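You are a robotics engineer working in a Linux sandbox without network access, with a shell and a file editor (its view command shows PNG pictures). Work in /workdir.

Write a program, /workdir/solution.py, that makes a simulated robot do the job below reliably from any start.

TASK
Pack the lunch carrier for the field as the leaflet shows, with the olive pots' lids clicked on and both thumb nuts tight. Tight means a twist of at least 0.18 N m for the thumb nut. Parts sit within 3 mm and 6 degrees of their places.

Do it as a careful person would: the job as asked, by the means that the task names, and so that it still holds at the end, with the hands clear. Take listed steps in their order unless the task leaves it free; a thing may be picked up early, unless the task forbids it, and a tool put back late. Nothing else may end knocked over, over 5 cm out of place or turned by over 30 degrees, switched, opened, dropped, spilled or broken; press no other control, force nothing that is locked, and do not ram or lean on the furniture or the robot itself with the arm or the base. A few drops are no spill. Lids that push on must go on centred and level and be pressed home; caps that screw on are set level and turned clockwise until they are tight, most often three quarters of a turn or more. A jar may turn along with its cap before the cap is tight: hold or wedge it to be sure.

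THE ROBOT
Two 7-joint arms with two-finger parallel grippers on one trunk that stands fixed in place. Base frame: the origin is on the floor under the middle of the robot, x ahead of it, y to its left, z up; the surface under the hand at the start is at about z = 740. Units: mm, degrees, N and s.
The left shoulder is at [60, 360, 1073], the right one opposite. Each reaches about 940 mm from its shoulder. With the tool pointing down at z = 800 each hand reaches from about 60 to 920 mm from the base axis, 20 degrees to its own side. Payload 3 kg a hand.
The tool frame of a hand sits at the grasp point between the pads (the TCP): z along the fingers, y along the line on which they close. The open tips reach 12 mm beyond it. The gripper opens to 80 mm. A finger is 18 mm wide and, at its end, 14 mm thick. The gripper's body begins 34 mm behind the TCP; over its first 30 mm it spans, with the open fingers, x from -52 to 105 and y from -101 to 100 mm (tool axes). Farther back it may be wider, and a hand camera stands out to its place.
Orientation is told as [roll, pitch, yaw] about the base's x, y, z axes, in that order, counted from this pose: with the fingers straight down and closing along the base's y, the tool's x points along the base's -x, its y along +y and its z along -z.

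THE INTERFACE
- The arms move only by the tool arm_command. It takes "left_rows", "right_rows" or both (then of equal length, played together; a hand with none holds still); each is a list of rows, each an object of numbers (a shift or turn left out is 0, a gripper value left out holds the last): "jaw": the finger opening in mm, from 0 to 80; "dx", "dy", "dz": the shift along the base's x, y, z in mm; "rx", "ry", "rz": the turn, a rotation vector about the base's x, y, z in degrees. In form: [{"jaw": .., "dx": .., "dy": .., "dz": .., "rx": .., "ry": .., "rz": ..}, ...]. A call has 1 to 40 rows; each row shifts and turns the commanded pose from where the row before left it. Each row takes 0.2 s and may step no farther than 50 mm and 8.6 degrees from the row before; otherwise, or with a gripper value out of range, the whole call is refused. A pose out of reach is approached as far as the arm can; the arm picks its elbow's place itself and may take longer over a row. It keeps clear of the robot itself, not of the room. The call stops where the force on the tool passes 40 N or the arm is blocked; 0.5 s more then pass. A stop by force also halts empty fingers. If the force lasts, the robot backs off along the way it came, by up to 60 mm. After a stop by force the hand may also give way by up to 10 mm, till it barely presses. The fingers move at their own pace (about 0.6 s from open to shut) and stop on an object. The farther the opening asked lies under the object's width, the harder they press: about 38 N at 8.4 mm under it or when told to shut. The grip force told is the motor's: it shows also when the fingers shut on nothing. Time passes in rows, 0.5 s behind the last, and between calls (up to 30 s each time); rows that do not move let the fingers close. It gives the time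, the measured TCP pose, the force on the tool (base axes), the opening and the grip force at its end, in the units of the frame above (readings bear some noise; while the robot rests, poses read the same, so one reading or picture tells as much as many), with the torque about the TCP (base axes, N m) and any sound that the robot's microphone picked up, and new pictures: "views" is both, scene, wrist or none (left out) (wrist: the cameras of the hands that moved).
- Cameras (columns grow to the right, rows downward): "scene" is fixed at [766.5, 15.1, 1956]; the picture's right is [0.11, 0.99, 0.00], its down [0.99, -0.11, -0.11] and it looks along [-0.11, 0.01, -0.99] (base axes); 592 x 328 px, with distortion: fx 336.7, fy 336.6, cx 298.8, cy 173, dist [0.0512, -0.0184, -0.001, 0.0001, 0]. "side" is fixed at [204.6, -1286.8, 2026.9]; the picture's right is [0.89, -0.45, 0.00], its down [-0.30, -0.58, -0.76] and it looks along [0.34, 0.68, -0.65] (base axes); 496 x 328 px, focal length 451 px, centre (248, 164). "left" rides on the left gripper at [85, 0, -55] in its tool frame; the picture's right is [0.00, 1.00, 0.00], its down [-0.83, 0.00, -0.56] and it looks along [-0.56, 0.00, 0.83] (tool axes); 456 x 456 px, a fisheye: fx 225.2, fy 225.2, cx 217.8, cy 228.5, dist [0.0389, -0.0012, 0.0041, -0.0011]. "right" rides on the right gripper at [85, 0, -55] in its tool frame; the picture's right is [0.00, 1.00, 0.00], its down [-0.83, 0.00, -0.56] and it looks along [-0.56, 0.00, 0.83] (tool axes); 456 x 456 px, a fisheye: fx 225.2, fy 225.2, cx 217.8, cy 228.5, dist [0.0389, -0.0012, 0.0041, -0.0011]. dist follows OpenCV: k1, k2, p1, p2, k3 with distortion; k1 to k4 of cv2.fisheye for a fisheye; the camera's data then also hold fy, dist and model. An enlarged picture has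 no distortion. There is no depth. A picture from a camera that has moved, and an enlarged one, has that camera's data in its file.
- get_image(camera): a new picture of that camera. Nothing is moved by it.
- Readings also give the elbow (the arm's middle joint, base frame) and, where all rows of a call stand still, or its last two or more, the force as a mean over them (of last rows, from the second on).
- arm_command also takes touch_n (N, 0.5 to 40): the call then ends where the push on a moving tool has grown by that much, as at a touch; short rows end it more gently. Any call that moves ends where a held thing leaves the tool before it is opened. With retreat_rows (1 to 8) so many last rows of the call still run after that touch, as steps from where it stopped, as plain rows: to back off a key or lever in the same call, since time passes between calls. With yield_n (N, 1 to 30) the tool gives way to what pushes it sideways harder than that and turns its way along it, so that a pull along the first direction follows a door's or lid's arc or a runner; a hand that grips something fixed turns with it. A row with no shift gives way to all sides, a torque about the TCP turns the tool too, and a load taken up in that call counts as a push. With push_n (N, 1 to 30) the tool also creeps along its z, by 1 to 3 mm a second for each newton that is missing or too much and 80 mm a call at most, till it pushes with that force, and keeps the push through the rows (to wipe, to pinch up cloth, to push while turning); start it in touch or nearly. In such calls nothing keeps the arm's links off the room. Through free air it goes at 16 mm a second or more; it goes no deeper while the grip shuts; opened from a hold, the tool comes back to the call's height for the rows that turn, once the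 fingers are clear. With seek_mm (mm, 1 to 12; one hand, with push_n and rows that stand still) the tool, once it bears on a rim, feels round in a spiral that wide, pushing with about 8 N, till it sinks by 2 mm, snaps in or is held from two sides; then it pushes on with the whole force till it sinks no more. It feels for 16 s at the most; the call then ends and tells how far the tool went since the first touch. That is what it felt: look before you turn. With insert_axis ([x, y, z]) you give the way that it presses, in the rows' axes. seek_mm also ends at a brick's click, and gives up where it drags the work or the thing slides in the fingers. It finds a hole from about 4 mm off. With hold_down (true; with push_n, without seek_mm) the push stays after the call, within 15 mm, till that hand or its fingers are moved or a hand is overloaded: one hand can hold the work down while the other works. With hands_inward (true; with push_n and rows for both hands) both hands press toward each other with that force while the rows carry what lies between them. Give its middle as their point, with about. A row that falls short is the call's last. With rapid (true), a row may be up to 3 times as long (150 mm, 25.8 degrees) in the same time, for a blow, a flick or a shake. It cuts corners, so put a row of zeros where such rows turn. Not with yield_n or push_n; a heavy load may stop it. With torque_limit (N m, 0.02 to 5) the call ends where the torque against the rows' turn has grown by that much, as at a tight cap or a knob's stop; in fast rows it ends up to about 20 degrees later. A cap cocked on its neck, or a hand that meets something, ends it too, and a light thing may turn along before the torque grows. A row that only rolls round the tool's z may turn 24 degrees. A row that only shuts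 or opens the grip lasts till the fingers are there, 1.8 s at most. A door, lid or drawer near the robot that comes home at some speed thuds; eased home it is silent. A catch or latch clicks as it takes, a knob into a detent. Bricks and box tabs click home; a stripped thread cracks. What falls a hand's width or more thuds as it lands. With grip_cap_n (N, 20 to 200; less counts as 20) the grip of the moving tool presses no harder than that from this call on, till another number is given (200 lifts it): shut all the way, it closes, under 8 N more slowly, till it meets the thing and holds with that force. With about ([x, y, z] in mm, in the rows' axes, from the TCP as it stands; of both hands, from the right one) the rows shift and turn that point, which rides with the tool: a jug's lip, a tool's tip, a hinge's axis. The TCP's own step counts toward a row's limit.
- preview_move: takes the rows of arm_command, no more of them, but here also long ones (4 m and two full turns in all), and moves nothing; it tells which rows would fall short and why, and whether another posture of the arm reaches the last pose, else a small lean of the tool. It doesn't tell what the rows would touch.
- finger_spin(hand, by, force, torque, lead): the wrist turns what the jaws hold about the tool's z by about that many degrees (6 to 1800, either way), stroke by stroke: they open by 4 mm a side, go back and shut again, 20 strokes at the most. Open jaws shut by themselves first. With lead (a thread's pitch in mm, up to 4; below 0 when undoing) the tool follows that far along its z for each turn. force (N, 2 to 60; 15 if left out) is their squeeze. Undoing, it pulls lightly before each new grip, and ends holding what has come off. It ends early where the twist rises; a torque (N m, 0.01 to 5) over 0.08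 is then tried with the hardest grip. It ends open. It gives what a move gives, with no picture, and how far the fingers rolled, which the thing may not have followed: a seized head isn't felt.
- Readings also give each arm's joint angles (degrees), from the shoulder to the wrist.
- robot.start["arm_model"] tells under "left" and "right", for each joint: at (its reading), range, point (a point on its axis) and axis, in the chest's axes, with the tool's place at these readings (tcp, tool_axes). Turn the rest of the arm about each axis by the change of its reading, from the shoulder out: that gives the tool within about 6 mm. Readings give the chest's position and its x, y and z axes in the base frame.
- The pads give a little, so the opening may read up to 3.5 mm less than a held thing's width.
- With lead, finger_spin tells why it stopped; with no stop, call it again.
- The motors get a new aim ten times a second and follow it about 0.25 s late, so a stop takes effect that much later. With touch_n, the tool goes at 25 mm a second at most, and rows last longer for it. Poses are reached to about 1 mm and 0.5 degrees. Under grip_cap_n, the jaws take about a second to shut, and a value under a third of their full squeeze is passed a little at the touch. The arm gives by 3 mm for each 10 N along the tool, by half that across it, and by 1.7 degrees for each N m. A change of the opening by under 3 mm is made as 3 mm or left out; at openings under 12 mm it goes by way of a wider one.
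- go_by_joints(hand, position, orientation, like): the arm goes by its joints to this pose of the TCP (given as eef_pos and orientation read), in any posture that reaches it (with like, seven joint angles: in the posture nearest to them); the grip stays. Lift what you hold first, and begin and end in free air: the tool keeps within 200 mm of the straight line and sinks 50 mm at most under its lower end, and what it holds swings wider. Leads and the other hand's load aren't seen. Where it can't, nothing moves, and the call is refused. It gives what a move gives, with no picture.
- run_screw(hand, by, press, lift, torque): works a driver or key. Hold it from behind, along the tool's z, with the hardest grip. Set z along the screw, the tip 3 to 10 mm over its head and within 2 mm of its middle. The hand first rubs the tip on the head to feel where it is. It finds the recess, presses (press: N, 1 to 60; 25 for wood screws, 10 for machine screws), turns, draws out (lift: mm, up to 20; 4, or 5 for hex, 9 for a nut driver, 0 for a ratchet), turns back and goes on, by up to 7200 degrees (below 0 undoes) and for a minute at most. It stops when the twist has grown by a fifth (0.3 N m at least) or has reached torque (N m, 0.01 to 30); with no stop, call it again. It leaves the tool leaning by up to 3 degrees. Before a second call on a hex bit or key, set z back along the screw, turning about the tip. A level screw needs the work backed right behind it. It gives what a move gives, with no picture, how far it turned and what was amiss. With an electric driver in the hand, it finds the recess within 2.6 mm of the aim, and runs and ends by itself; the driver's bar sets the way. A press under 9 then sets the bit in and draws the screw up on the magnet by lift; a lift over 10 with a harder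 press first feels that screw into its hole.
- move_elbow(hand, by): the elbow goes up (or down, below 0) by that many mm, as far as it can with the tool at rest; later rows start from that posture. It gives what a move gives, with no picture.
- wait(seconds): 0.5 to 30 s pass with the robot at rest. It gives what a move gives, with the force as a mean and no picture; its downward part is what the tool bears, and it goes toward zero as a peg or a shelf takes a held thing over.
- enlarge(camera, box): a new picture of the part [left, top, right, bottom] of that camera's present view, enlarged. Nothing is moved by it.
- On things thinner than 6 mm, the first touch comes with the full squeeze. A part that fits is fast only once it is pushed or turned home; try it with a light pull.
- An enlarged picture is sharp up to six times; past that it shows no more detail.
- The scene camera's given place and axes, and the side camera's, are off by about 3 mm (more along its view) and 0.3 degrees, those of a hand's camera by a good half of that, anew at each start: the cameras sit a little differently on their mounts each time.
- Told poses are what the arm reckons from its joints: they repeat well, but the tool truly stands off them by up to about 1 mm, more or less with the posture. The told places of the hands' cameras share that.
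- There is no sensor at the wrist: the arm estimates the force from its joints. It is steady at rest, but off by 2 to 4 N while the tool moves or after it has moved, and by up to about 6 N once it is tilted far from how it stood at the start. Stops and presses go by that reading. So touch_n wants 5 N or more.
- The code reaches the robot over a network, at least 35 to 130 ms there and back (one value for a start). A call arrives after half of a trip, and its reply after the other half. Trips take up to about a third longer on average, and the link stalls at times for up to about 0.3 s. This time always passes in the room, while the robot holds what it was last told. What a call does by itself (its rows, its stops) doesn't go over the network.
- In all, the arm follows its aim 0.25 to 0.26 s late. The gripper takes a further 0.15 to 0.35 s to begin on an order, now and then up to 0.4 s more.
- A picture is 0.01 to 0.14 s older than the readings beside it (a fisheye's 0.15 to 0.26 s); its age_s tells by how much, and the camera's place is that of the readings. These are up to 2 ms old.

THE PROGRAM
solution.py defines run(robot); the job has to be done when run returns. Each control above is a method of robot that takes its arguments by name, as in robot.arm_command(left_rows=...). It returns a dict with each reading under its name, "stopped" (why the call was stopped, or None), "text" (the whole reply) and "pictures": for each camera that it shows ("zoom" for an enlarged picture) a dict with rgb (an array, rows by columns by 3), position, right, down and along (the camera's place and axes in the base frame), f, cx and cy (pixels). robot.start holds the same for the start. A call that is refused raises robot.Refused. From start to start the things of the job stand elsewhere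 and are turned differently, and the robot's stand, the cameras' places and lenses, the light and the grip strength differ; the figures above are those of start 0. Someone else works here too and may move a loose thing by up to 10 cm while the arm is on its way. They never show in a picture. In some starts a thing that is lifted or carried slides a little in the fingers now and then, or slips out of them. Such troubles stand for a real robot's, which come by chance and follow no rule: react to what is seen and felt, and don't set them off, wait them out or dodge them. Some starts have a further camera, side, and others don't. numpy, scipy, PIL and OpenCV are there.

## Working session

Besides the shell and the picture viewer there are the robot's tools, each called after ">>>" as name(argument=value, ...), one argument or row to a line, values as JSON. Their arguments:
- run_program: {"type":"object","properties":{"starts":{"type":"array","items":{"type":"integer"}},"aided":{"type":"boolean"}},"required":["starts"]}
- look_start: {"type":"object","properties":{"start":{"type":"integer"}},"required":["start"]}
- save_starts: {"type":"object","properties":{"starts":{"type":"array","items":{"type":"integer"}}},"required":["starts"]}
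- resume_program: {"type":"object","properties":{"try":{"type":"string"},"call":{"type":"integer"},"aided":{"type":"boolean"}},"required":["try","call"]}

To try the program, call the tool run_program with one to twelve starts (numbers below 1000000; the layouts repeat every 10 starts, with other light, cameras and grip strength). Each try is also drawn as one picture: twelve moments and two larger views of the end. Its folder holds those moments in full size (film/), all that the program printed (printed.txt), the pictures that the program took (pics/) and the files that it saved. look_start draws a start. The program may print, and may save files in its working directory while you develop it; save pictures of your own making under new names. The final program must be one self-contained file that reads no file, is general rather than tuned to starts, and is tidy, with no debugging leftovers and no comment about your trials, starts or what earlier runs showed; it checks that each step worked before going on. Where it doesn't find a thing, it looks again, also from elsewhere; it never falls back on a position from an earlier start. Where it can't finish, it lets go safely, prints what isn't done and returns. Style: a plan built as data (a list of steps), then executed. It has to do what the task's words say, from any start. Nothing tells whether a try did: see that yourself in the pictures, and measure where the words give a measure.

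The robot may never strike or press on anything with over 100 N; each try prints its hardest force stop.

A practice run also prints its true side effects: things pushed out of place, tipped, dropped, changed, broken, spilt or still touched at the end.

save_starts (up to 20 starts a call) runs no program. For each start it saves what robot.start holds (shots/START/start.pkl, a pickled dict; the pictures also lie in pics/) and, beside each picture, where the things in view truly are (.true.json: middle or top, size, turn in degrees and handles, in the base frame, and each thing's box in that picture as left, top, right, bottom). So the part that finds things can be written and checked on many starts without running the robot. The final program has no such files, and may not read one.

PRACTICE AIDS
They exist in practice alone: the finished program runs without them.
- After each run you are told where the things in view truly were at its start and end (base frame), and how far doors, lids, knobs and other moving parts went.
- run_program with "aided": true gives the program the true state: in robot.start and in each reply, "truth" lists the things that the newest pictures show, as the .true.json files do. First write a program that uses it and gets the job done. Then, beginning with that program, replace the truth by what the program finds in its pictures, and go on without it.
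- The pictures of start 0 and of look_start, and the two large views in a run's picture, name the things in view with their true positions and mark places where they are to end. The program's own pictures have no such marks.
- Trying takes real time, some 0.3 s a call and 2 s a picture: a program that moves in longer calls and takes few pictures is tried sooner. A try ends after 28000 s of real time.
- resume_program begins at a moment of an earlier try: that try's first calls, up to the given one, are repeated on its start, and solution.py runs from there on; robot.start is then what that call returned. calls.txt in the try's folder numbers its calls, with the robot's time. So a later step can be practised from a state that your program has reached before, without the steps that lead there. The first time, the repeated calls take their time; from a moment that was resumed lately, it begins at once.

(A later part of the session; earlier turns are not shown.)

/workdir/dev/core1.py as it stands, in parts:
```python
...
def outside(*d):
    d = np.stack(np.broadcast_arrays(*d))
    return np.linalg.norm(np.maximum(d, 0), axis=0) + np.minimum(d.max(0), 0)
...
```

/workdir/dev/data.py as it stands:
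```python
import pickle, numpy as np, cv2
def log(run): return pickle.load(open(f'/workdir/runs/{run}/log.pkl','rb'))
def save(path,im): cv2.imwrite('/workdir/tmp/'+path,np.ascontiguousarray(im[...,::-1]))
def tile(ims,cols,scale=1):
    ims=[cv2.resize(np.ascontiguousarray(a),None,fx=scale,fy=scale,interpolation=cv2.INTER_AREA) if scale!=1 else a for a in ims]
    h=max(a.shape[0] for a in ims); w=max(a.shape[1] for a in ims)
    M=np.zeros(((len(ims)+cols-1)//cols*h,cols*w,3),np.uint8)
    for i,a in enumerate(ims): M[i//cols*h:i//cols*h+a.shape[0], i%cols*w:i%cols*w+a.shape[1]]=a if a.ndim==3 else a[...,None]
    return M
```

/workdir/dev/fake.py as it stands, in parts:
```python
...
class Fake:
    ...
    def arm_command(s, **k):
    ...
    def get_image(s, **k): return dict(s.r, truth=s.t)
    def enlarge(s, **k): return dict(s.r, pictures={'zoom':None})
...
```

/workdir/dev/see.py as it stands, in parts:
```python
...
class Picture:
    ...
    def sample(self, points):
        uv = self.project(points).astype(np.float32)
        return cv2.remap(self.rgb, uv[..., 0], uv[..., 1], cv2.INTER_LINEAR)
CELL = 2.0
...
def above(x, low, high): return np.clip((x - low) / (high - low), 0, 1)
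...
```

```bash
mkdir -p /workdir/src && cd /workdir && cat > src/a_geometry.py <<'E'
"""Packs the lunch carrier as its leaflet shows.

Lengths are in mm, angles in degrees. A pose is a 4x4 matrix in the base frame. A part's own frame
sits in the middle of its foot, with x along its ears or its bar.

The hand cameras find the parts by colour and measure them by their outlines. The arms lower
everything by touch, and each step is looked over before the next begins.
"""
import itertools
from dataclasses import dataclass

import cv2
import numpy as np
from numpy.linalg import inv, norm
from scipy.ndimage import gaussian_filter1d
from scipy.optimize import least_squares
from scipy.spatial.transform import Rotation


class Trouble(Exception):
    """Something did not go as expected; the step may be tried again."""


# ---------------------------------------------------------------------------------------- geometry

UP = np.array([0.0, 0.0, 1.0])
TABLE = 740.0


def unit(angle):
    angle = np.radians(angle)
    return np.stack([np.cos(angle), np.sin(angle), 0 * angle], -1)


def bearing(v):
    return np.degrees(np.arctan2(v[..., 1], v[..., 0]))


def wrap(angle, period=360):
    return (angle + period / 2) % period - period / 2


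def pose(shift=(0, 0, 0), turn=(0, 0, 0)):
    """The pose (or poses) with this position and rotation vector."""
    shift, turn = np.broadcast_arrays(np.asarray(shift, float), np.asarray(turn, float))
    result = np.zeros(shift.shape[:-1] + (4, 4))
    result[..., :3, :3] = Rotation.from_rotvec(turn.copy(), degrees=True).as_matrix()
    result[..., :3, 3] = shift
    result[..., 3, 3] = 1
    return result


def upright(position, yaw=0.0):
    return pose(position, np.multiply.outer(yaw, UP))


def hand_pose(position, yaw, pitch=0.0, roll=0.0):
    """A tool pose from the angles in which the robot tells it."""
    return upright(position, yaw) @ pose(turn=(0, pitch, 0)) @ pose(turn=(roll, 0, 0)) @ pose(turn=(0, 180, 0))


def origin(frame):
    return frame[..., :3, 3]


def rotation_vector(frame):
    return Rotation.from_matrix(frame[:3, :3]).as_rotvec(degrees=True)


def carried(frame, points):
    """Points given in a frame, in the axes that the frame is given in."""
    return np.asarray(points, float) @ frame[:3, :3].T + origin(frame)


def raised(frame, by):
    return pose(by * UP) @ frame


def at_height(frame, z):
    return raised(frame, z - origin(frame)[2])


def apart(a, b):
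    """The distance between points as seen from above."""
    return norm(np.asarray(a)[..., :2] - np.asarray(b)[..., :2], axis=-1)


def rings(*circles, x=0.0):
    """Points on level circles (radius, height) round an upright axis through (x, 0)."""
    return np.concatenate([r * unit(np.linspace(0, 360, int(24 + 2.5 * r), endpoint=False)) + [x, 0, h]
                           for r, h in circles])


def lattice(*axes):
    return np.array(list(itertools.product(*axes)), float)

E
cat > src/b_parts.py <<'E'

# ------------------------------------------------------------------------------------------- parts

STUD_OFFSET = 79.0      # from the carrier's middle to either rod
STUD_HEIGHT = 190.0
TIN_RADIUS = 65.3


@dataclass(frozen=True, eq=False)
class Kind:
    """What is known of a kind of part: its shape, its looks and how it is held."""
    name: str
    radius: float           # of its footprint
    body: np.ndarray        # points that the hand has to keep clear of
    marks: tuple            # for spotting: (height, least score, [(colour, from radius, to radius, weight)])
    outline: list           # for measuring: [(shade that is stronger inside, samples, points of a convex shape)]
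    grips: list = ()        # [(cost, the tool's pose in the part's frame)]
    jaws: tuple = ()        # opening to approach with, to ask for, to read when held, to let go with
    squeeze: float = 20     # N
    eared: bool = False     # goes over both rods, so its yaw counts


def round_grips(tip, pitches, offsets=(0,)):
    """Grips across a round part with the fingertips at this height, leaning and off-centre."""
    grips = []
    for pitch, offset in itertools.product(pitches, offsets):
        cos, sin, _ = unit(pitch)
        grips.append((0.04 * abs(pitch) + 0.15 * abs(offset), hand_pose((6 * sin - offset, 0, tip + 12 * cos), 0, pitch)))
    return grips


def tin(name, marks, shade):
    """A tin is pinched by its wall, with the camera over the nearer ear."""
    ears = [edge for x in (-STUD_OFFSET, STUD_OFFSET)
            for edge in (("cool", 24, rings((10.8, 45.5), x=x)), ("warm", 24, rings((5.4, 45.5), x=x)))]
    grips = [(0.1 * abs(abs(angle - 90) - 23),
              hand_pose(63.5 * unit(angle) + 48 * UP, angle + 90 * np.sign(90 - angle))) for angle in (55, 67, 113, 125)]
    return Kind(name, TIN_RADIUS, rings((62, 54), (62, 44), (62, 30), (66, 54), (65, 30), (65, 10)), marks,
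                [(shade, 120, rings((65.1, 53), (64, 0)))] + ears, grips, (20, 0, 4.5, 14), 200, eared=True)


LEANS = (0, -5, 5, -10, 10, -15, 15)

FRAME = Kind("frame", 64, np.concatenate([rings(*lattice([4.5], np.arange(10, 191, 9)), x=x) for x in (-STUD_OFFSET, STUD_OFFSET)]),
             (4, 0.66, [("pale", 0, 60, 0.5), ("pale", 0, 10, 0.5), ("pale", 68, 76, -1)]),
             [("cool", 120, rings((64.2, 4), (64.2, 0)))], eared=True)
RED_TIN = tin("red tin", (45, 0.5, [("red", 0, 62, 1), ("red", 72, 80, -1)]), "red")
BLUE_TIN = tin("blue tin", (45, 0.5, [("blue", 0, 62, 1), ("blue", 72, 80, -1)]), "cool")
CREAM_TIN = tin("cream tin", (50, 0.7, [("pale", 54, 64, 0.6), ("pale", 0, 20, 0.4), ("pale", 72, 80, -1)]), "cool")
PEPPER = Kind("pepper", 20.5, rings((18.5, 36), (20.5, 26), (20.5, 15)),
              (32, 0.55, [("yellow", 15, 20, 1), ("yellow", 0, 9, -0.7), ("yellow", 25, 29, -0.7)]),
              [("green", 100, rings((16.5, 3), (20.4, 17), (20.4, 24), (18, 35))), ("red", 50, rings((13.6, 36)))],
              round_grips(21, LEANS, (0, -4, 4)), (55, 30, 38.5, 43))
POT = Kind("olive pot", 24, rings((24, 28), (24, 15)),
           (26, 0.6, [("cool", 0, 22, 0.6), ("dark", 0, 20, 0.4), ("cool", 28, 34, -1)]),
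           [("light", 80, rings((23.8, 28))), ("dark", 80, rings((22.4, 28)))],
           round_grips(20, LEANS, (0, -4, 4)), (62, 39, 47, 52))
POT_LID = Kind("pot lid", 27, rings((27.3, 10), (27.3, 3)),
               (8, 0.55, [("green", 0, 26, 1), ("green", 31, 35, -0.7)]),
               [("green", 100, rings((26.6, 9.5), (26.6, 0)))],
               round_grips(3.5, LEANS, (0, -4, 4)), (68, 46, 54, 59))
BREAD = Kind("bread", 53, rings((53, 12), (46, 23), (36, 23)),
             (18, 0.44, [("crust", 32, 49, 1), ("crust", 0, 20, -0.7), ("crust", 58, 64, -0.7)]),
             [("crust", 120, rings((51.5, 12), (48, 20), (48, 4))), ("hole", 80, rings((28, 12)))],
             round_grips(7, LEANS), (12, 29, 25, 15))
COVER = Kind("carrier lid", 66, np.concatenate([rings((66, 9)), rings((12.5, 22))]),
             (12, 0.7, [("pale", 25, 62, 0.6), ("dark", 0, 9, 0.4), ("pale", 70, 78, -1)]),
             [("light", 120, rings((65.1, 6))), ("dark", 60, rings((12.8, 21), (12.8, 10)))],
             round_grips(12, LEANS), (40, 16, 25.5, 31))
HANDLE = Kind("handle", 12, np.concatenate([lattice(np.arange(-42, 43, 6), (-7, 7), (20, 41)), lattice(np.arange(-91, 92, 7), (-12, 12), [4])]),
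              (5, 0.7, []),
              [("cool", 160, lattice((-91, 91), (-12, 12), (0, 4)))]
              + [("warm", 16, rings((2.9, 4), x=x)) for x in (-STUD_OFFSET, STUD_OFFSET)],
              [(0.04 * abs(roll) + 0.1 * abs(x), hand_pose((x, 0, 34), 0, 0, roll) @ pose(-4 * UP))
               for roll in (0, -6, 6, -12, 12) for x in (0, -12, 12)], (30, 0, 14, 26), 200, eared=True)
NUT = Kind("thumb nut", 13, rings((13, 13)),
           (11, 0.6, [("yellow", 4, 12, 1), ("yellow", 17, 23, -1.5), ("dark", 4, 12, -0.3)]),
           [("yellow", 80, rings((12.5, 13), (12.5, 0))), ("dark", 30, rings((2.55, 13)))],
           round_grips(4, (0,)), (40, 0, 25, 32), 25)
KINDS = (FRAME, RED_TIN, BLUE_TIN, CREAM_TIN, PEPPER, POT, POT_LID, BREAD, COVER, HANDLE, NUT)

# From above, a stud's tip is a grey disc in a bright chamfer on the grey shoulder of its rod.
STUD_OUTLINE = [("dark", 40, rings((1.48, 0))), ("light", 40, rings((2.5, -1)))]


@dataclass(eq=False)
class Thing:
    kind: Kind
    pose: np.ndarray

    @property
    def place(self):
        return origin(self.pose)

    def body(self):
        return carried(self.pose, self.kind.body)

    def room(self, points):
        """How far these points lie outside its footprint, ears and bar included."""
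        local = carried(inv(self.pose), points)[..., :2]
        room = norm(local, axis=-1) - self.kind.radius
        if self.kind.eared:
            room = np.minimum(room, np.hypot(np.maximum(abs(local[..., 0]) - STUD_OFFSET, 0), local[..., 1]) - 13)
        return room

E
cat > src/c_seeing.py <<'E'

# ------------------------------------------------------------------------------------------ seeing

SHADES = {
    "light": lambda light, rg, gb: light,
    "dark": lambda light, rg, gb: -light,
    "red": lambda light, rg, gb: rg,
    "yellow": lambda light, rg, gb: gb,
    "green": lambda light, rg, gb: np.minimum(-rg, gb),
    "warm": lambda light, rg, gb: rg + gb,
    "cool": lambda light, rg, gb: -rg - gb,
    "crust": lambda light, rg, gb: light + gb,
    "hole": lambda light, rg, gb: -light - gb,
}


def camera_pose(data):
    frame = pose(data["position"])
    frame[:3, :3] = Rotation.from_matrix(np.transpose([data[k] for k in ("right", "down", "along")])).as_matrix()
    return frame


class Picture:
    """A hand camera's picture with the pose that it was taken from."""

    def __init__(self, data, camera):
        self.data, self.camera, self.eye = data, camera, origin(camera)
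        self.fisheye = data.get("model") == "fisheye"
        red, green, blue = np.log(cv2.GaussianBlur(data["rgb"].astype(np.float32), (0, 0), 0.6) + 6).transpose(2, 0, 1)
        self.tone = np.dstack([(red + green + blue) / 3, red - green, green - blue])

    def project(self, points):
        data = self.data
        local = carried(inv(self.camera), points)
        if self.fisheye:
            radius = norm(local[..., :2], axis=-1) + 1e-9
            angle = np.arctan2(radius, local[..., 2])
            scale = angle * np.polyval([*data["dist"][::-1], 1], angle ** 2) / radius
        else:
            scale = 1 / np.maximum(local[..., 2], 1)
        return local[..., :2] * scale[..., None] * [data["f"], data.get("fy", data["f"])] + [data["cx"], data["cy"]]

    def shows(self, points):
        pixels, size = self.project(points), np.array(self.tone.shape[1::-1])
        inside = ((pixels > 4) & (pixels < size - 5)).all(-1)
        return inside & (norm(pixels - size / 2, axis=-1) < 0.52 * size[0]) if self.fisheye else inside

    def tones(self, points):
        """Log brightness, red over green and green over blue, where a 2D array of points is seen."""
        pixels = self.project(points).astype(np.float32)
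        return cv2.remap(self.tone, pixels, None, cv2.INTER_LINEAR, borderMode=cv2.BORDER_REPLICATE).transpose(2, 0, 1)

    def contrast(self, shade, points, outward):
        """From -1 to 1: how much stronger the shade is inside these edge points than outside."""
        inner, outer = (SHADES[shade](*self.tones(points + side * outward)) for side in (-1, 1))
        return (inner - outer) / (abs(inner - outer) + 0.1)


def ramp(x, low, high):
    return np.clip((x - low) / (high - low), 0, 1)


def colours(picture, points, wood):
    """How well each colour, as it differs from the table's wood, matches what is seen at these points."""
    light, rg, gb = (picture.tones(points) - wood[:, None, None]) * picture.shows(points)
    cool = ramp(-rg - gb, 0.1, 0.25) * ramp(-gb, 0.02, 0.1)
    rough = cv2.blur(abs(light - cv2.blur(light, (3, 3))), (3, 3))
    return {"red": ramp(rg, 0.3, 0.55), "blue": ramp(-rg, 0.2, 0.35) * ramp(-gb, 0.3, 0.45),
            "green": ramp(-rg, 0.22, 0.32) * ramp(gb, -0.2, -0.1), "yellow": ramp(gb - rg, 0.08, 0.22),
            "cool": cool, "pale": cool * ramp(light, -0.6, -0.3), "dark": ramp(-light, 0.15, 0.45),
            "crust": ramp(rough, 0.008, 0.02) * ramp(cv2.blur(rg + gb, (3, 3)), -0.05, 0.08)}


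def level_grid(middle, half, cell=2.0):
    steps = np.arange(-half, half + 1, cell)
    return lattice(steps, steps, [0]).reshape(len(steps), -1, 3) + middle


def spot(picture, wood, kind, middle, reach):
    """(score, thing) for all that looks like this kind and stands within reach of the middle, on its level."""
    height, least, marks = kind.marks
    cells = level_grid(middle + height * UP, reach + 100)
    seen = colours(picture, cells, wood)
    offsets = level_grid(0, 100)
    yaws = np.arange(0, 180, 5.0)

    def mean(colour, mask):
        return cv2.filter2D(seen[colour], -1, mask.astype(np.float32) / mask.sum())

    if kind is HANDLE:
        scores = []
        for yaw in yaws:
            along, across = abs(offsets @ unit(yaw)), abs(offsets @ unit(yaw + 90))
            scores.append(mean("cool", (along > 45) & (along < 90) & (across < 11))
                          - 1.3 * mean("cool", (along < 100) & (across < 24) & ((along > 94) | (across > 16))))
        score = np.max(scores, 0)
    else:
        radius = norm(offsets, axis=-1)
        score = sum(weight * mean(colour, (radius >= inner) & (radius <= outer)) for colour, inner, outer, weight in marks)
    found = []
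    for i, j in np.argwhere((score == cv2.dilate(score, np.ones((13, 13)))) & (score > least) & (apart(cells, middle) < reach)):
        yaw = 0.0
        if kind is HANDLE:
            yaw = yaws[np.argmax([s[i, j] for s in scores])]
        elif kind.eared:
            ears = colours(picture, cells[i, j] + unit(yaws)[:, None] * np.r_[-88:-73, 74:89][:, None], wood)["pale"]
            yaw = yaws[gaussian_filter1d(ears.mean(1), 1, mode="wrap").argmax()]
        found.append((score[i, j], Thing(kind, upright(cells[i, j] - height * UP, yaw))))
    return found


def silhouette(points, eye, count):
    """Evenly spaced points on the outline of a convex shape as the eye sees it, with their outward normals."""
    middle = points.mean(0)
    rays = points - eye
    flat = rays @ np.linalg.svd([middle - eye])[2][1:].T / (rays @ (middle - eye))[:, None] * norm(middle - eye) ** 2
    corners = points[cv2.convexHull(flat.astype(np.float32), returnPoints=False)[:, 0]]
    sides = np.roll(corners, -1, 0) - corners
    ends = np.cumsum(norm(sides, axis=1))
    spaced = (np.arange(count) + 0.5) / count * ends[-1]
    i = np.searchsorted(ends, spaced)
    along = sides[i] / norm(sides[i], axis=1, keepdims=True)
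    edge = corners[i] + sides[i] - along * (ends[i] - spaced)[:, None]
    normal = np.cross(along, edge - eye)
    return edge, normal / norm(normal, axis=1, keepdims=True) * np.sign(((edge - middle) * normal).sum(1, keepdims=True))


def fit(picture, outline, guess, reach, free=(0, 1), axes=None):
    """The pose near the guess at which an outline matches the picture best, and how well (0 to 1).

    free lists what may change, of the shifts (0 to 2) and turns (3 to 5) in the given axes (the part's own
    if left out). A search over a grid comes first, then least squares on the nearest edges.
    """
    axes = guess if axes is None else axes
    size = max(norm(carried(inv(axes) @ guess, points), axis=1).max() for _, _, points in outline)
    twists = np.diag([1, 1, 1] + [1 / size] * 3)[list(free)]
    pixel = 1 / norm(np.diff(picture.project([origin(guess), origin(guess) + picture.camera[:3, 0]]), axis=0))
    steps = np.linspace(-1, 1, int(2500 ** (1 / len(free))) | 1)
    for span in (reach, reach / 4, 0, 0, 0):
        edges = []
        for shade, count, points in outline:
            edge, normal = silhouette(carried(guess, points), picture.eye, count // 2 if span else count)
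            local = carried(inv(axes), edge)
            motion = (twists[:, None, :3] + np.cross(twists[:, None, 3:], local)) @ axes[:3, :3].T
            edges.append((shade, edge, normal, motion))
        if span:
            trials = span * lattice(*[steps] * len(free))
            width = max(0.7 * span * (steps[1] - steps[0]), pixel)
            score = sum((picture.contrast(shade, edge + np.tensordot(trials, motion, 1), width * normal)
                         * picture.shows(edge)).sum(1) for shade, edge, normal, motion in edges)
            change = trials[np.argmax(score - 0.1 * norm(trials, axis=1) / span)]
        else:
            offsets = np.linspace(-1, 1, 61) * max(1.2, 3 * pixel)
            strength = np.hstack([picture.contrast(shade, edge + offsets[:, None, None] * normal, pixel * normal)
                                  for shade, edge, normal, _ in edges])
            strength = gaussian_filter1d(strength, 0.7 * pixel / (offsets[1] - offsets[0]), axis=0)
            shown = np.concatenate([picture.shows(edge) for _, edge, _, _ in edges])
            miss = offsets[strength.argmax(0)]
            weight = shown * strength.max(0).clip(0) * (1 - (miss / offsets[-1]) ** 2)
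            lever = np.hstack([(motion * normal).sum(-1) for _, _, normal, motion in edges]) * weight
            change = np.linalg.solve(lever @ lever.T + 0.3 * np.eye(len(free)), lever @ (weight * miss))
        twist = change @ twists
        guess = axes @ pose(twist[:3], np.degrees(twist[3:])) @ inv(axes) @ guess
    return guess, weight.sum() / max(shown.sum(), len(shown) / 3)


def solve_mount(sightings, point):
    """How a camera sits off its told pose, from (picture, point as seen in it) pairs of one fixed point.

    Also gives the largest miss that is left.
    """
    def misses(values):
        mount, result = pose(values[:3], values[3:6]), []
        for picture, seen in sightings:
            ray = carried(inv(picture.camera), seen)
            local = carried(inv(camera_pose(picture.data) @ mount), point + values[6:])
            result.append(local[:2] - ray[:2] / ray[2] * local[2])
        return np.ravel(result)

    spread = np.array([1.5, 1.5, 1.5, 0.25, 0.25, 0.25, 20, 20, 1])
    values = least_squares(lambda v: np.r_[misses(v) / 0.2, v / spread], np.zeros(9)).x
    return pose(values[:3], values[3:6]), abs(misses(values)).max()

E
cat src/a_geometry.py src/b_parts.py src/c_seeing.py > dev/vis.py
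cat > tmp/v.py <<'E'
import sys,time; sys.path.insert(0,'/workdir/dev')
from data import *; from vis import *
from collections import defaultdict
np.set_printoptions(precision=2, suppress=True, linewidth=200)
K={"frame":FRAME,"red":RED_TIN,"blue":BLUE_TIN,"cream":CREAM_TIN,"pepper":PEPPER,"pot":POT,"pot lid":POT_LID,"bread":BREAD,"cover":COVER,"handle":HANDLE,"nut":NUT}
NAMES = {"carrier frame":"frame","red lunch tin":"red","blue lunch tin":"blue","cream lunch tin":"cream","stuffed pepper":"pepper","olive pot":"pot","olive pot lid":"pot lid","sesame bread ring":"bread","carrier lid":"cover","carrier handle":"handle","thumb nut":"nut"}
rng=np.random.default_rng(0); res=defaultdict(list); t0=time.time(); fal=defaultdict(list)
for n in range(10):
    for e in log(f'018_start{n}'):
        if e['tag'] not in('stud','look'): continue
        k=e.get('kind','stud'); P=Picture(e['pic'],camera_pose(e['pic'])); yawed=k in('red','blue','cream','handle'); O=K[k].outline if k in K else STUD_OUTLINE
        out=[]
        for _ in range(3):
            a=e.get('yaw',0)+(rng.uniform(-4,4) if yawed else 0)
            T,s=fit(P,O,upright(e['p']+np.r_[rng.uniform(-5,5,2),0],a),12,(0,1,5) if yawed else (0,1))
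            out.append([*(origin(T)-e['p'])[:2],wrap(bearing(T[:3,0])-e.get('yaw',0),180),s])
        fal[k].append(fit(P,O,upright(e['p']+(22 if k=='stud' else 30)*unit(36*n),a),8,(0,1,5) if yawed else (0,1))[1])
        out=np.array(out); res[k].append(np.r_[out.mean(0),np.ptp(out[:,:3],axis=0).max()])
print(time.time()-t0)
for k,v in res.items():
    v=np.array(v); print(f'{k:8s} err {np.hypot(v[:,0],v[:,1]).max():.1f} yaw {abs(v[:,2]).max():.1f} score {v[:,3].min():.2f}-{v[:,3].max():.2f} false {max(fal[k]):.2f} spread {np.sort(v[:,4])[-2:]}')
good=defaultdict(list); bad=defaultdict(list); t0=time.time()
for n in range(10):
    for e in log(f'018_start{n}'):
        if e['tag']!='survey': continue
        P=Picture(e['pic'],camera_pose(e['pic'])); C=np.r_[P.eye[:2],740]+[80,0,0]; wood=np.median(P.tones(level_grid(C,130,4)),axis=(1,2))
        T=[(NAMES.get(o['name']),np.r_[o['centre'][:2],740],o['yaw']) for o in e['things']]
        for k in K:
            kk=K[k]; object.__setattr__(kk,'marks',(kk.marks[0],0.2,kk.marks[2]))
            F=sorted(spot(P,wood,kk,C,280),key=lambda f:-f[0])
            for k2,p,yaw in T:
                if k2!=k or abs(p[1]-C[1])>135: continue
                m=[f for f in F if apart(f[1].place,p)<15]
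                good[k].append((m[0][0],apart(m[0][1].place,p),abs(wrap(bearing(m[0][1].pose[:3,0])-yaw,180))) if m else (0,99,0))
            for f in F:
                if not any(k2==k and apart(f[1].place,p)<25 for k2,p,_ in T):
                    near=min(T,key=lambda t:apart(f[1].place,t[1])); bad[k].append((round(float(f[0]),2),n,near[0],int(apart(f[1].place,near[1]))))
print(time.time()-t0)
for k in K:
    g=np.array(good[k]); b=sorted(bad[k])[::-1]; b=[x for x in b if k!='nut' or x[0]<0.85]
    print(f'{k:8s} n={len(g)} score {np.sort(g[:,0])[:3]} med {np.median(g[:,0]):.2f} err {g[:,1].max():.1f} yaw {g[:,2].max():.0f} bad', b[:3])
E
python3 tmp/v.py
```

```text
24.772581577301025
frame    err 4.5 yaw 0.0 score 0.31-0.67 false 0.07 spread [0.03 0.03]
stud     err 3.4 yaw 0.0 score 0.58-0.72 false 0.10 spread [0. 0.]
red      err 4.8 yaw 0.7 score 0.53-0.64 false 0.13 spread [0.09 0.13]
handle   err 3.8 yaw 0.5 score 0.62-0.72 false 0.49 spread [0.01 0.08]
pepper   err 3.9 yaw 0.0 score 0.47-0.59 false 0.10 spread [0.   0.02]
cream    err 4.1 yaw 0.6 score 0.31-0.65 false 0.09 spread [0.08 1.1 ]
bread    err 4.3 yaw 0.0 score 0.28-0.33 false 0.14 spread [0.62 0.89]
blue     err 4.3 yaw 0.5 score 0.47-0.74 false 0.14 spread [0.19 0.52]
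cover    err 3.7 yaw 0.0 score 0.49-0.84 false 0.05 spread [0.03 0.11]
nut      err 3.7 yaw 0.0 score 0.74-0.77 false 0.08 spread [0. 0.]
pot lid  err 4.2 yaw 0.0 score 0.68-0.73 false 0.06 spread [0. 0.]
pot      err 4.0 yaw 0.0 score 0.81-0.87 false 0.16 spread [0. 0.]
49.90357422828674
frame    n=10 score [0.86 0.87 0.87] med 0.87 err 5.1 yaw 3 bad [(0.61, 3, 'cover', 5), (0.6, 4, 'cover', 4), (0.6, 0, 'cover', 8)]
red      n=12 score [0.79 0.8  0.82] med 0.91 err 6.3 yaw 3 bad []
blue     n=10 score [0.99 0.99 1.  ] med 1.00 err 4.1 yaw 2 bad []
cream    n=10 score [0.87 0.88 0.88] med 0.92 err 7.2 yaw 2 bad [(0.67, 7, 'frame', 25), (0.67, 0, 'frame', 28), (0.66, 9, 'frame', 31)]
pepper   n=40 score [0.89 0.91 0.92] med 0.97 err 4.1 yaw 88 bad [(0.27, 0, 'pepper', 33), (0.23, 9, 'blue', 45), (0.2, 2, 'pepper', 31)]
pot      n=20 score [0.83 0.83 0.84] med 0.99 err 4.2 yaw 89 bad [(0.55, 9, 'pot lid', 94), (0.54, 3, 'pot', 104), (0.54, 1, 'pot lid', 95)]
pot lid  n=20 score [0.97 0.97 0.97] med 0.99 err 4.6 yaw 90 bad []
bread    n=10 score [0.71 0.75 0.8 ] med 0.86 err 7.8 yaw 86 bad [(0.39, 8, 'red', 48), (0.39, 4, 'red', 53), (0.38, 3, 'red', 52)]
cover    n=10 score [1. 1. 1.] med 1.00 err 7.5 yaw 89 bad [(0.52, 9, 'blue', 29), (0.52, 0, 'blue', 22), (0.51, 8, 'blue', 19)]
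handle   n=10 score [0.95 0.97 0.98] med 1.00 err 3.9 yaw 2 bad [(0.92, 1, 'pot', 117), (0.92, 0, 'pepper', 82), (0.92, 0, 'bread', 153)]
nut      n=10 score [0.85 0.92 0.98] med 0.99 err 4.4 yaw 88 bad [(0.84, 3, 'pot lid', 93), (0.75, 9, 'nut', 88), (0.38, 9, 'pepper', 11)]
```

```bash
cd /workdir && python3 - <<'E'
s=open('src/c_seeing.py').read()
s=s.replace("(picture.tones(points) - wood[:, None, None]) * picture.shows(points)","picture.tones(points) - wood[:, None, None]")
s=s.replace("cv2.INTER_LINEAR, borderMode=cv2.BORDER_REPLICATE)","cv2.INTER_LINEAR)")
s=s.replace("normal, pixel * normal)\n","normal, 1.5 * pixel * normal)\n").replace("(steps[1] - steps[0]), pixel)","(steps[1] - steps[0]), 1.5 * pixel)")
open('src/c_seeing.py','w').write(s)
E
cat src/a_geometry.py src/b_parts.py src/c_seeing.py > dev/vis.py; python3 tmp/v.py
cat > src/d_arm.py <<'E'

# -------------------------------------------------------------------------------------------- arms

TRAVEL_HEIGHT = TABLE + 232     # fingertips and whatever they hold pass over the carrier at this height
FINGERTIP = 12.0                # beyond the TCP


def box_distance(*excess):
    excess = np.stack(np.broadcast_arrays(*excess))
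    return norm(np.maximum(excess, 0), axis=0) + np.minimum(excess.max(0), 0)


class Arm:
    """One arm with its gripper and camera."""

    def __init__(self, robot, side):
        self.robot, self.side, self.sign = robot, side, 1 if side == "left" else -1
        self.shoulder = np.array([60, 360 * self.sign, 1073.0])
        self.held = None            # the kind of part in the fingers
        self.grip = None            # the tool's pose in that part's frame
        self.mount = pose()         # how the camera sits off its told pose
        self.sounds = ""
        self.read(robot.start)
        self.lens = robot.start["pictures"][side]
        self.lens_on_tool = inv(self.pose) @ camera_pose(self.lens)

    def read(self, reply):
        self.pose = hand_pose(reply[f"{self.side}_eef_pos"], *reply[f"{self.side}_orientation"][::-1])
        self.gap = reply[f"{self.side}_finger_gap"]
        self.force = np.array(reply[f"{self.side}_wrist_force"])
        self.sounds += " ".join(line for line in reply["text"].splitlines() if line.startswith("heard"))
        return reply

    @property
    def place(self):
        return origin(self.pose)

    def twist(self, tool):
        """How far the wrist's last joint is from the middle of its range."""
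        return wrap(bearing(tool[..., :3, 1]) - 90 - bearing(origin(tool) - self.shoulder) + 45 * self.sign)

    def slack(self, tool):
        """How much reach the arm has to spare."""
        axis = tool[..., :3, 2]
        to_wrist = origin(tool) - 207 * axis - self.shoulder
        along = (to_wrist * axis).sum(-1)
        return 719.4 - np.hypot(along, np.sqrt((to_wrist ** 2).sum(-1) - along ** 2) - 88)

    def reaches(self, tool, spare=6):
        return (self.slack(tool) > spare) & (abs(self.twist(tool)) < 150)

    def clearance(self, tool, gap, points):
        """The least distance of these points from fingers, gripper body, camera and wrist."""
        x, y, z = carried(inv(tool), points).T
        flare = ramp(-z, 5, 22)
        return np.min([
            box_distance(abs(x) - 9 - 1.5 * flare, np.maximum(gap / 2 - abs(y), abs(y) - gap / 2 - 14 - 11.5 * flare), z - FINGERTIP),
            box_distance(abs(x) - 20 - 12 * ramp(-z, 34, 74), abs(y) - 101, z + 34),
            box_distance(abs(x + 40) - 12, abs(y) - 18, z + 43),
            box_distance(abs(x - 60) - 45, abs(y) - 13, z + 48),
            box_distance(np.hypot(x, y) - 46, z + 106),
            box_distance(abs(x) - 35, abs(y - 45 * self.sign) - 47, z + 108)], initial=99)

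    def command(self, rows, **options):
        """Plays rows, as many as there are; tells whether a touch ended them."""
        for first in range(0, len(rows), 40):
            reply = self.read(self.robot.arm_command(**{f"{self.side}_rows": rows[first:first + 40]}, **options))
            if self.held and not self.holds(self.held):
                raise Trouble(f"the {self.held.name} has left the fingers")
            if reply["stopped"] and "touch_n" not in options:
                raise Trouble(reply["stopped"])
            if reply["stopped"]:
                return True
        return False

    def holds(self, kind):
        return abs(self.gap - kind.jaws[2]) < 3.2

    def jaw(self, opening, **options):
        self.command([{"jaw": float(opening)}], **options)

    def shift(self, by, step=10.0, **options):
        count = int(np.ceil(norm(by) / step))
        return self.command([dict(zip(("dx", "dy", "dz"), map(float, np.divide(by, count))))] * count, **options)

    def angles(self, tool):
        """Yaw, pitch and roll, the yaw taken within the wrist's range."""
        angles = Rotation.from_matrix((tool @ pose(turn=(0, 180, 0)))[:3, :3]).as_euler("ZYX", degrees=True)
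        middle = bearing(origin(tool) - self.shoulder) - 45 * self.sign
        return np.r_[wrap(angles[0] - middle) + middle, angles[1:]]

    def go(self, goal, step=40.0, rest=2, **options):
        """Moves straight to a pose and rests there for some rows."""
        start, end = self.angles(self.pose), self.angles(goal)
        way = origin(goal) - self.place
        count = int(max(norm(way) / step, norm(end - start) / 7.5)) + 1
        turns = [hand_pose((0, 0, 0), *angles) for angles in np.linspace(start, end, count + 1)]
        rows = [dict(zip(("dx", "dy", "dz", "rx", "ry", "rz"), map(float, np.r_[way / count, rotation_vector(b @ inv(a))])))
                for a, b in zip(turns, turns[1:])]
        return self.command(rows + [{"dx": 0.0}] * rest, **options)

    def settle(self, goal):
        """Takes out what is left of the error after a move."""
        for _ in range(3):
            if norm(origin(goal) - self.place) > 0.35 or norm(rotation_vector(inv(self.pose) @ goal)) > 0.25:
                self.go(goal, step=5)

    def overhead(self, tool):
        """The pose at travel height over this one, drawn in if the arm can't reach that far up there."""
        drop = max(FINGERTIP, origin(self.grip)[2]) if self.held else FINGERTIP
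        tool = at_height(tool, max(TRAVEL_HEIGHT + drop, origin(tool)[2]))
        return pose(unit(bearing(self.shoulder - origin(tool))) * max(0, 6 - self.slack(tool))) @ tool

    def rise(self):
        top = self.overhead(self.pose)
        if origin(top)[2] - self.place[2] > 70:
            self.shift(50 * UP, rest=0) if False else self.shift(50 * UP)
        if origin(top)[2] - self.place[2] > 3:
            self.go(top, step=30, rest=1)

    def travel(self, goal):
        """Goes up, and across to above the goal."""
        self.rise()
        self.go(self.overhead(goal))

    def descend(self, goal):
        """Comes down through what should be free air."""
        for _ in range(2):
            if not self.go(goal, step=5, touch_n=7):
                return self.settle(goal)
            self.shift(4 * UP)
        raise Trouble("something is in the way")

    def park(self):
        rest = hand_pose((520, 420 * self.sign, 1050), 0)
        if norm(origin(rest) - self.place) > 20:
            self.travel(rest)

    def view(self, point, distance, yaw=None, pitches=(0, 15, 30)):
        """Brings the camera straight over a point, turned as near to the yaw as the arm allows."""
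        yaw = self.angles(self.pose)[0] if yaw is None else yaw
        yaws = np.arange(0, 360, 5.0)
        for pitch in pitches:
            tools = hand_pose((0, 0, 0), yaws, pitch)
            tools[:, :3, 3] = point + distance * UP - origin(tools @ self.lens_on_tool)
            tools[:, 2, 3] = np.maximum(tools[:, 2, 3], TRAVEL_HEIGHT + FINGERTIP)
            possible = self.reaches(tools, 10)
            if possible.any():
                self.rise()
                return self.go(tools[possible][abs(wrap(yaws[possible] - yaw)).argmin()], rest=3)
        raise Trouble(f"the {self.side} camera can't get over {np.round(point)}")

    def photo(self, point=None, radius=0.0):
        """A picture from where the arm rests: the whole view, or enlarged round a point."""
        if point is not None:
            expected = Picture(self.lens, self.pose @ self.lens_on_tool)
            half = max(38, radius * self.lens["f"] / norm(point - expected.eye))
            if half < 130:
                size = np.array(expected.tone.shape[1::-1])
                middle = np.clip(expected.project(point), half, size - half)
                box = [int(edge) for edge in np.r_[middle - half, middle + half]]
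                data = self.robot.enlarge(camera=self.side, box=box)["pictures"]["zoom"]
                return Picture(data, camera_pose(data) @ self.mount)
        data = self.robot.get_image(camera=self.side)["pictures"][self.side]
        return Picture(data, camera_pose(data) @ self.mount)

    def measure(self, kind, guess, reach, free=None, axes=None):
        """A part's pose by its outline in a close picture; None if it isn't there."""
        points = carried(guess, np.concatenate([points for _, _, points in kind.outline]))
        middle = (points.min(0) + points.max(0)) / 2
        picture = self.photo(middle, norm(points - middle, axis=1).max() + reach + 3)
        found, score = fit(picture, kind.outline, guess, reach, free or ((0, 1, 5) if kind.eared else (0, 1)), axes)
        return found if score > LEAST_FIT else None

E
sed -i 's/            self.shift(50 \* UP, rest=0) if False else self.shift(50 \* UP)/            self.shift(50 * UP)/' src/d_arm.py
```

```text
31.976292610168457
frame    err 4.5 yaw 0.0 score 0.33-0.71 false 0.08 spread [0.01 0.1 ]
stud     err 3.4 yaw 0.0 score 0.63-0.78 false 0.16 spread [0. 0.]
red      err 4.8 yaw 0.7 score 0.55-0.67 false 0.13 spread [0.08 0.1 ]
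handle   err 3.8 yaw 0.5 score 0.67-0.77 false 0.52 spread [0.01 0.09]
pepper   err 3.9 yaw 0.0 score 0.53-0.66 false 0.11 spread [0.   0.04]
cream    err 4.1 yaw 0.9 score 0.34-0.71 false 0.11 spread [0.05 0.15]
bread    err 4.4 yaw 0.0 score 0.30-0.34 false 0.15 spread [0.14 0.9 ]
blue     err 4.3 yaw 0.4 score 0.50-0.79 false 0.14 spread [0.28 0.38]
cover    err 3.7 yaw 0.0 score 0.54-0.88 false 0.05 spread [0.05 0.21]
nut      err 3.7 yaw 0.0 score 0.79-0.82 false 0.10 spread [0. 0.]
pot lid  err 4.2 yaw 0.0 score 0.73-0.79 false 0.08 spread [0. 0.]
pot      err 4.0 yaw 0.0 score 0.84-0.90 false 0.19 spread [0. 0.]
55.08734965324402
frame    n=10 score [0.86 0.87 0.87] med 0.87 err 5.1 yaw 3 bad [(0.61, 3, 'cover', 5), (0.6, 4, 'cover', 4), (0.6, 0, 'cover', 8)]
red      n=12 score [0.79 0.8  0.82] med 0.91 err 6.3 yaw 3 bad []
blue     n=10 score [0.99 0.99 1.  ] med 1.00 err 4.1 yaw 2 bad []
cream    n=10 score [0.87 0.88 0.88] med 0.92 err 7.2 yaw 2 bad [(0.67, 7, 'frame', 25), (0.67, 0, 'frame', 28), (0.66, 9, 'frame', 31)]
pepper   n=40 score [0.89 0.91 0.92] med 0.97 err 4.1 yaw 88 bad [(0.27, 0, 'pepper', 33), (0.23, 9, 'blue', 45), (0.2, 2, 'pepper', 31)]
pot      n=20 score [0.83 0.83 0.84] med 0.99 err 4.2 yaw 89 bad [(0.5, 8, 'red', 67), (0.48, 9, 'red', 70), (0.48, 7, 'red', 79)]
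pot lid  n=20 score [0.97 0.97 0.97] med 0.99 err 4.6 yaw 90 bad []
bread    n=10 score [0.71 0.75 0.8 ] med 0.86 err 7.8 yaw 86 bad [(0.39, 8, 'red', 48), (0.39, 4, 'red', 53), (0.38, 3, 'red', 52)]
cover    n=10 score [1. 1. 1.] med 1.00 err 7.5 yaw 89 bad [(0.52, 9, 'blue', 29), (0.52, 0, 'blue', 22), (0.51, 8, 'blue', 19)]
handle   n=10 score [0.95 0.97 0.98] med 1.00 err 3.9 yaw 2 bad [(0.63, 0, 'handle', 82), (0.6, 0, 'handle', 81), (0.59, 0, 'frame', 96)]
nut      n=10 score [0.85 0.92 0.98] med 0.99 err 4.4 yaw 88 bad [(0.84, 3, 'pot lid', 93), (0.75, 9, 'nut', 88), (0.38, 9, 'pepper', 11)]
```

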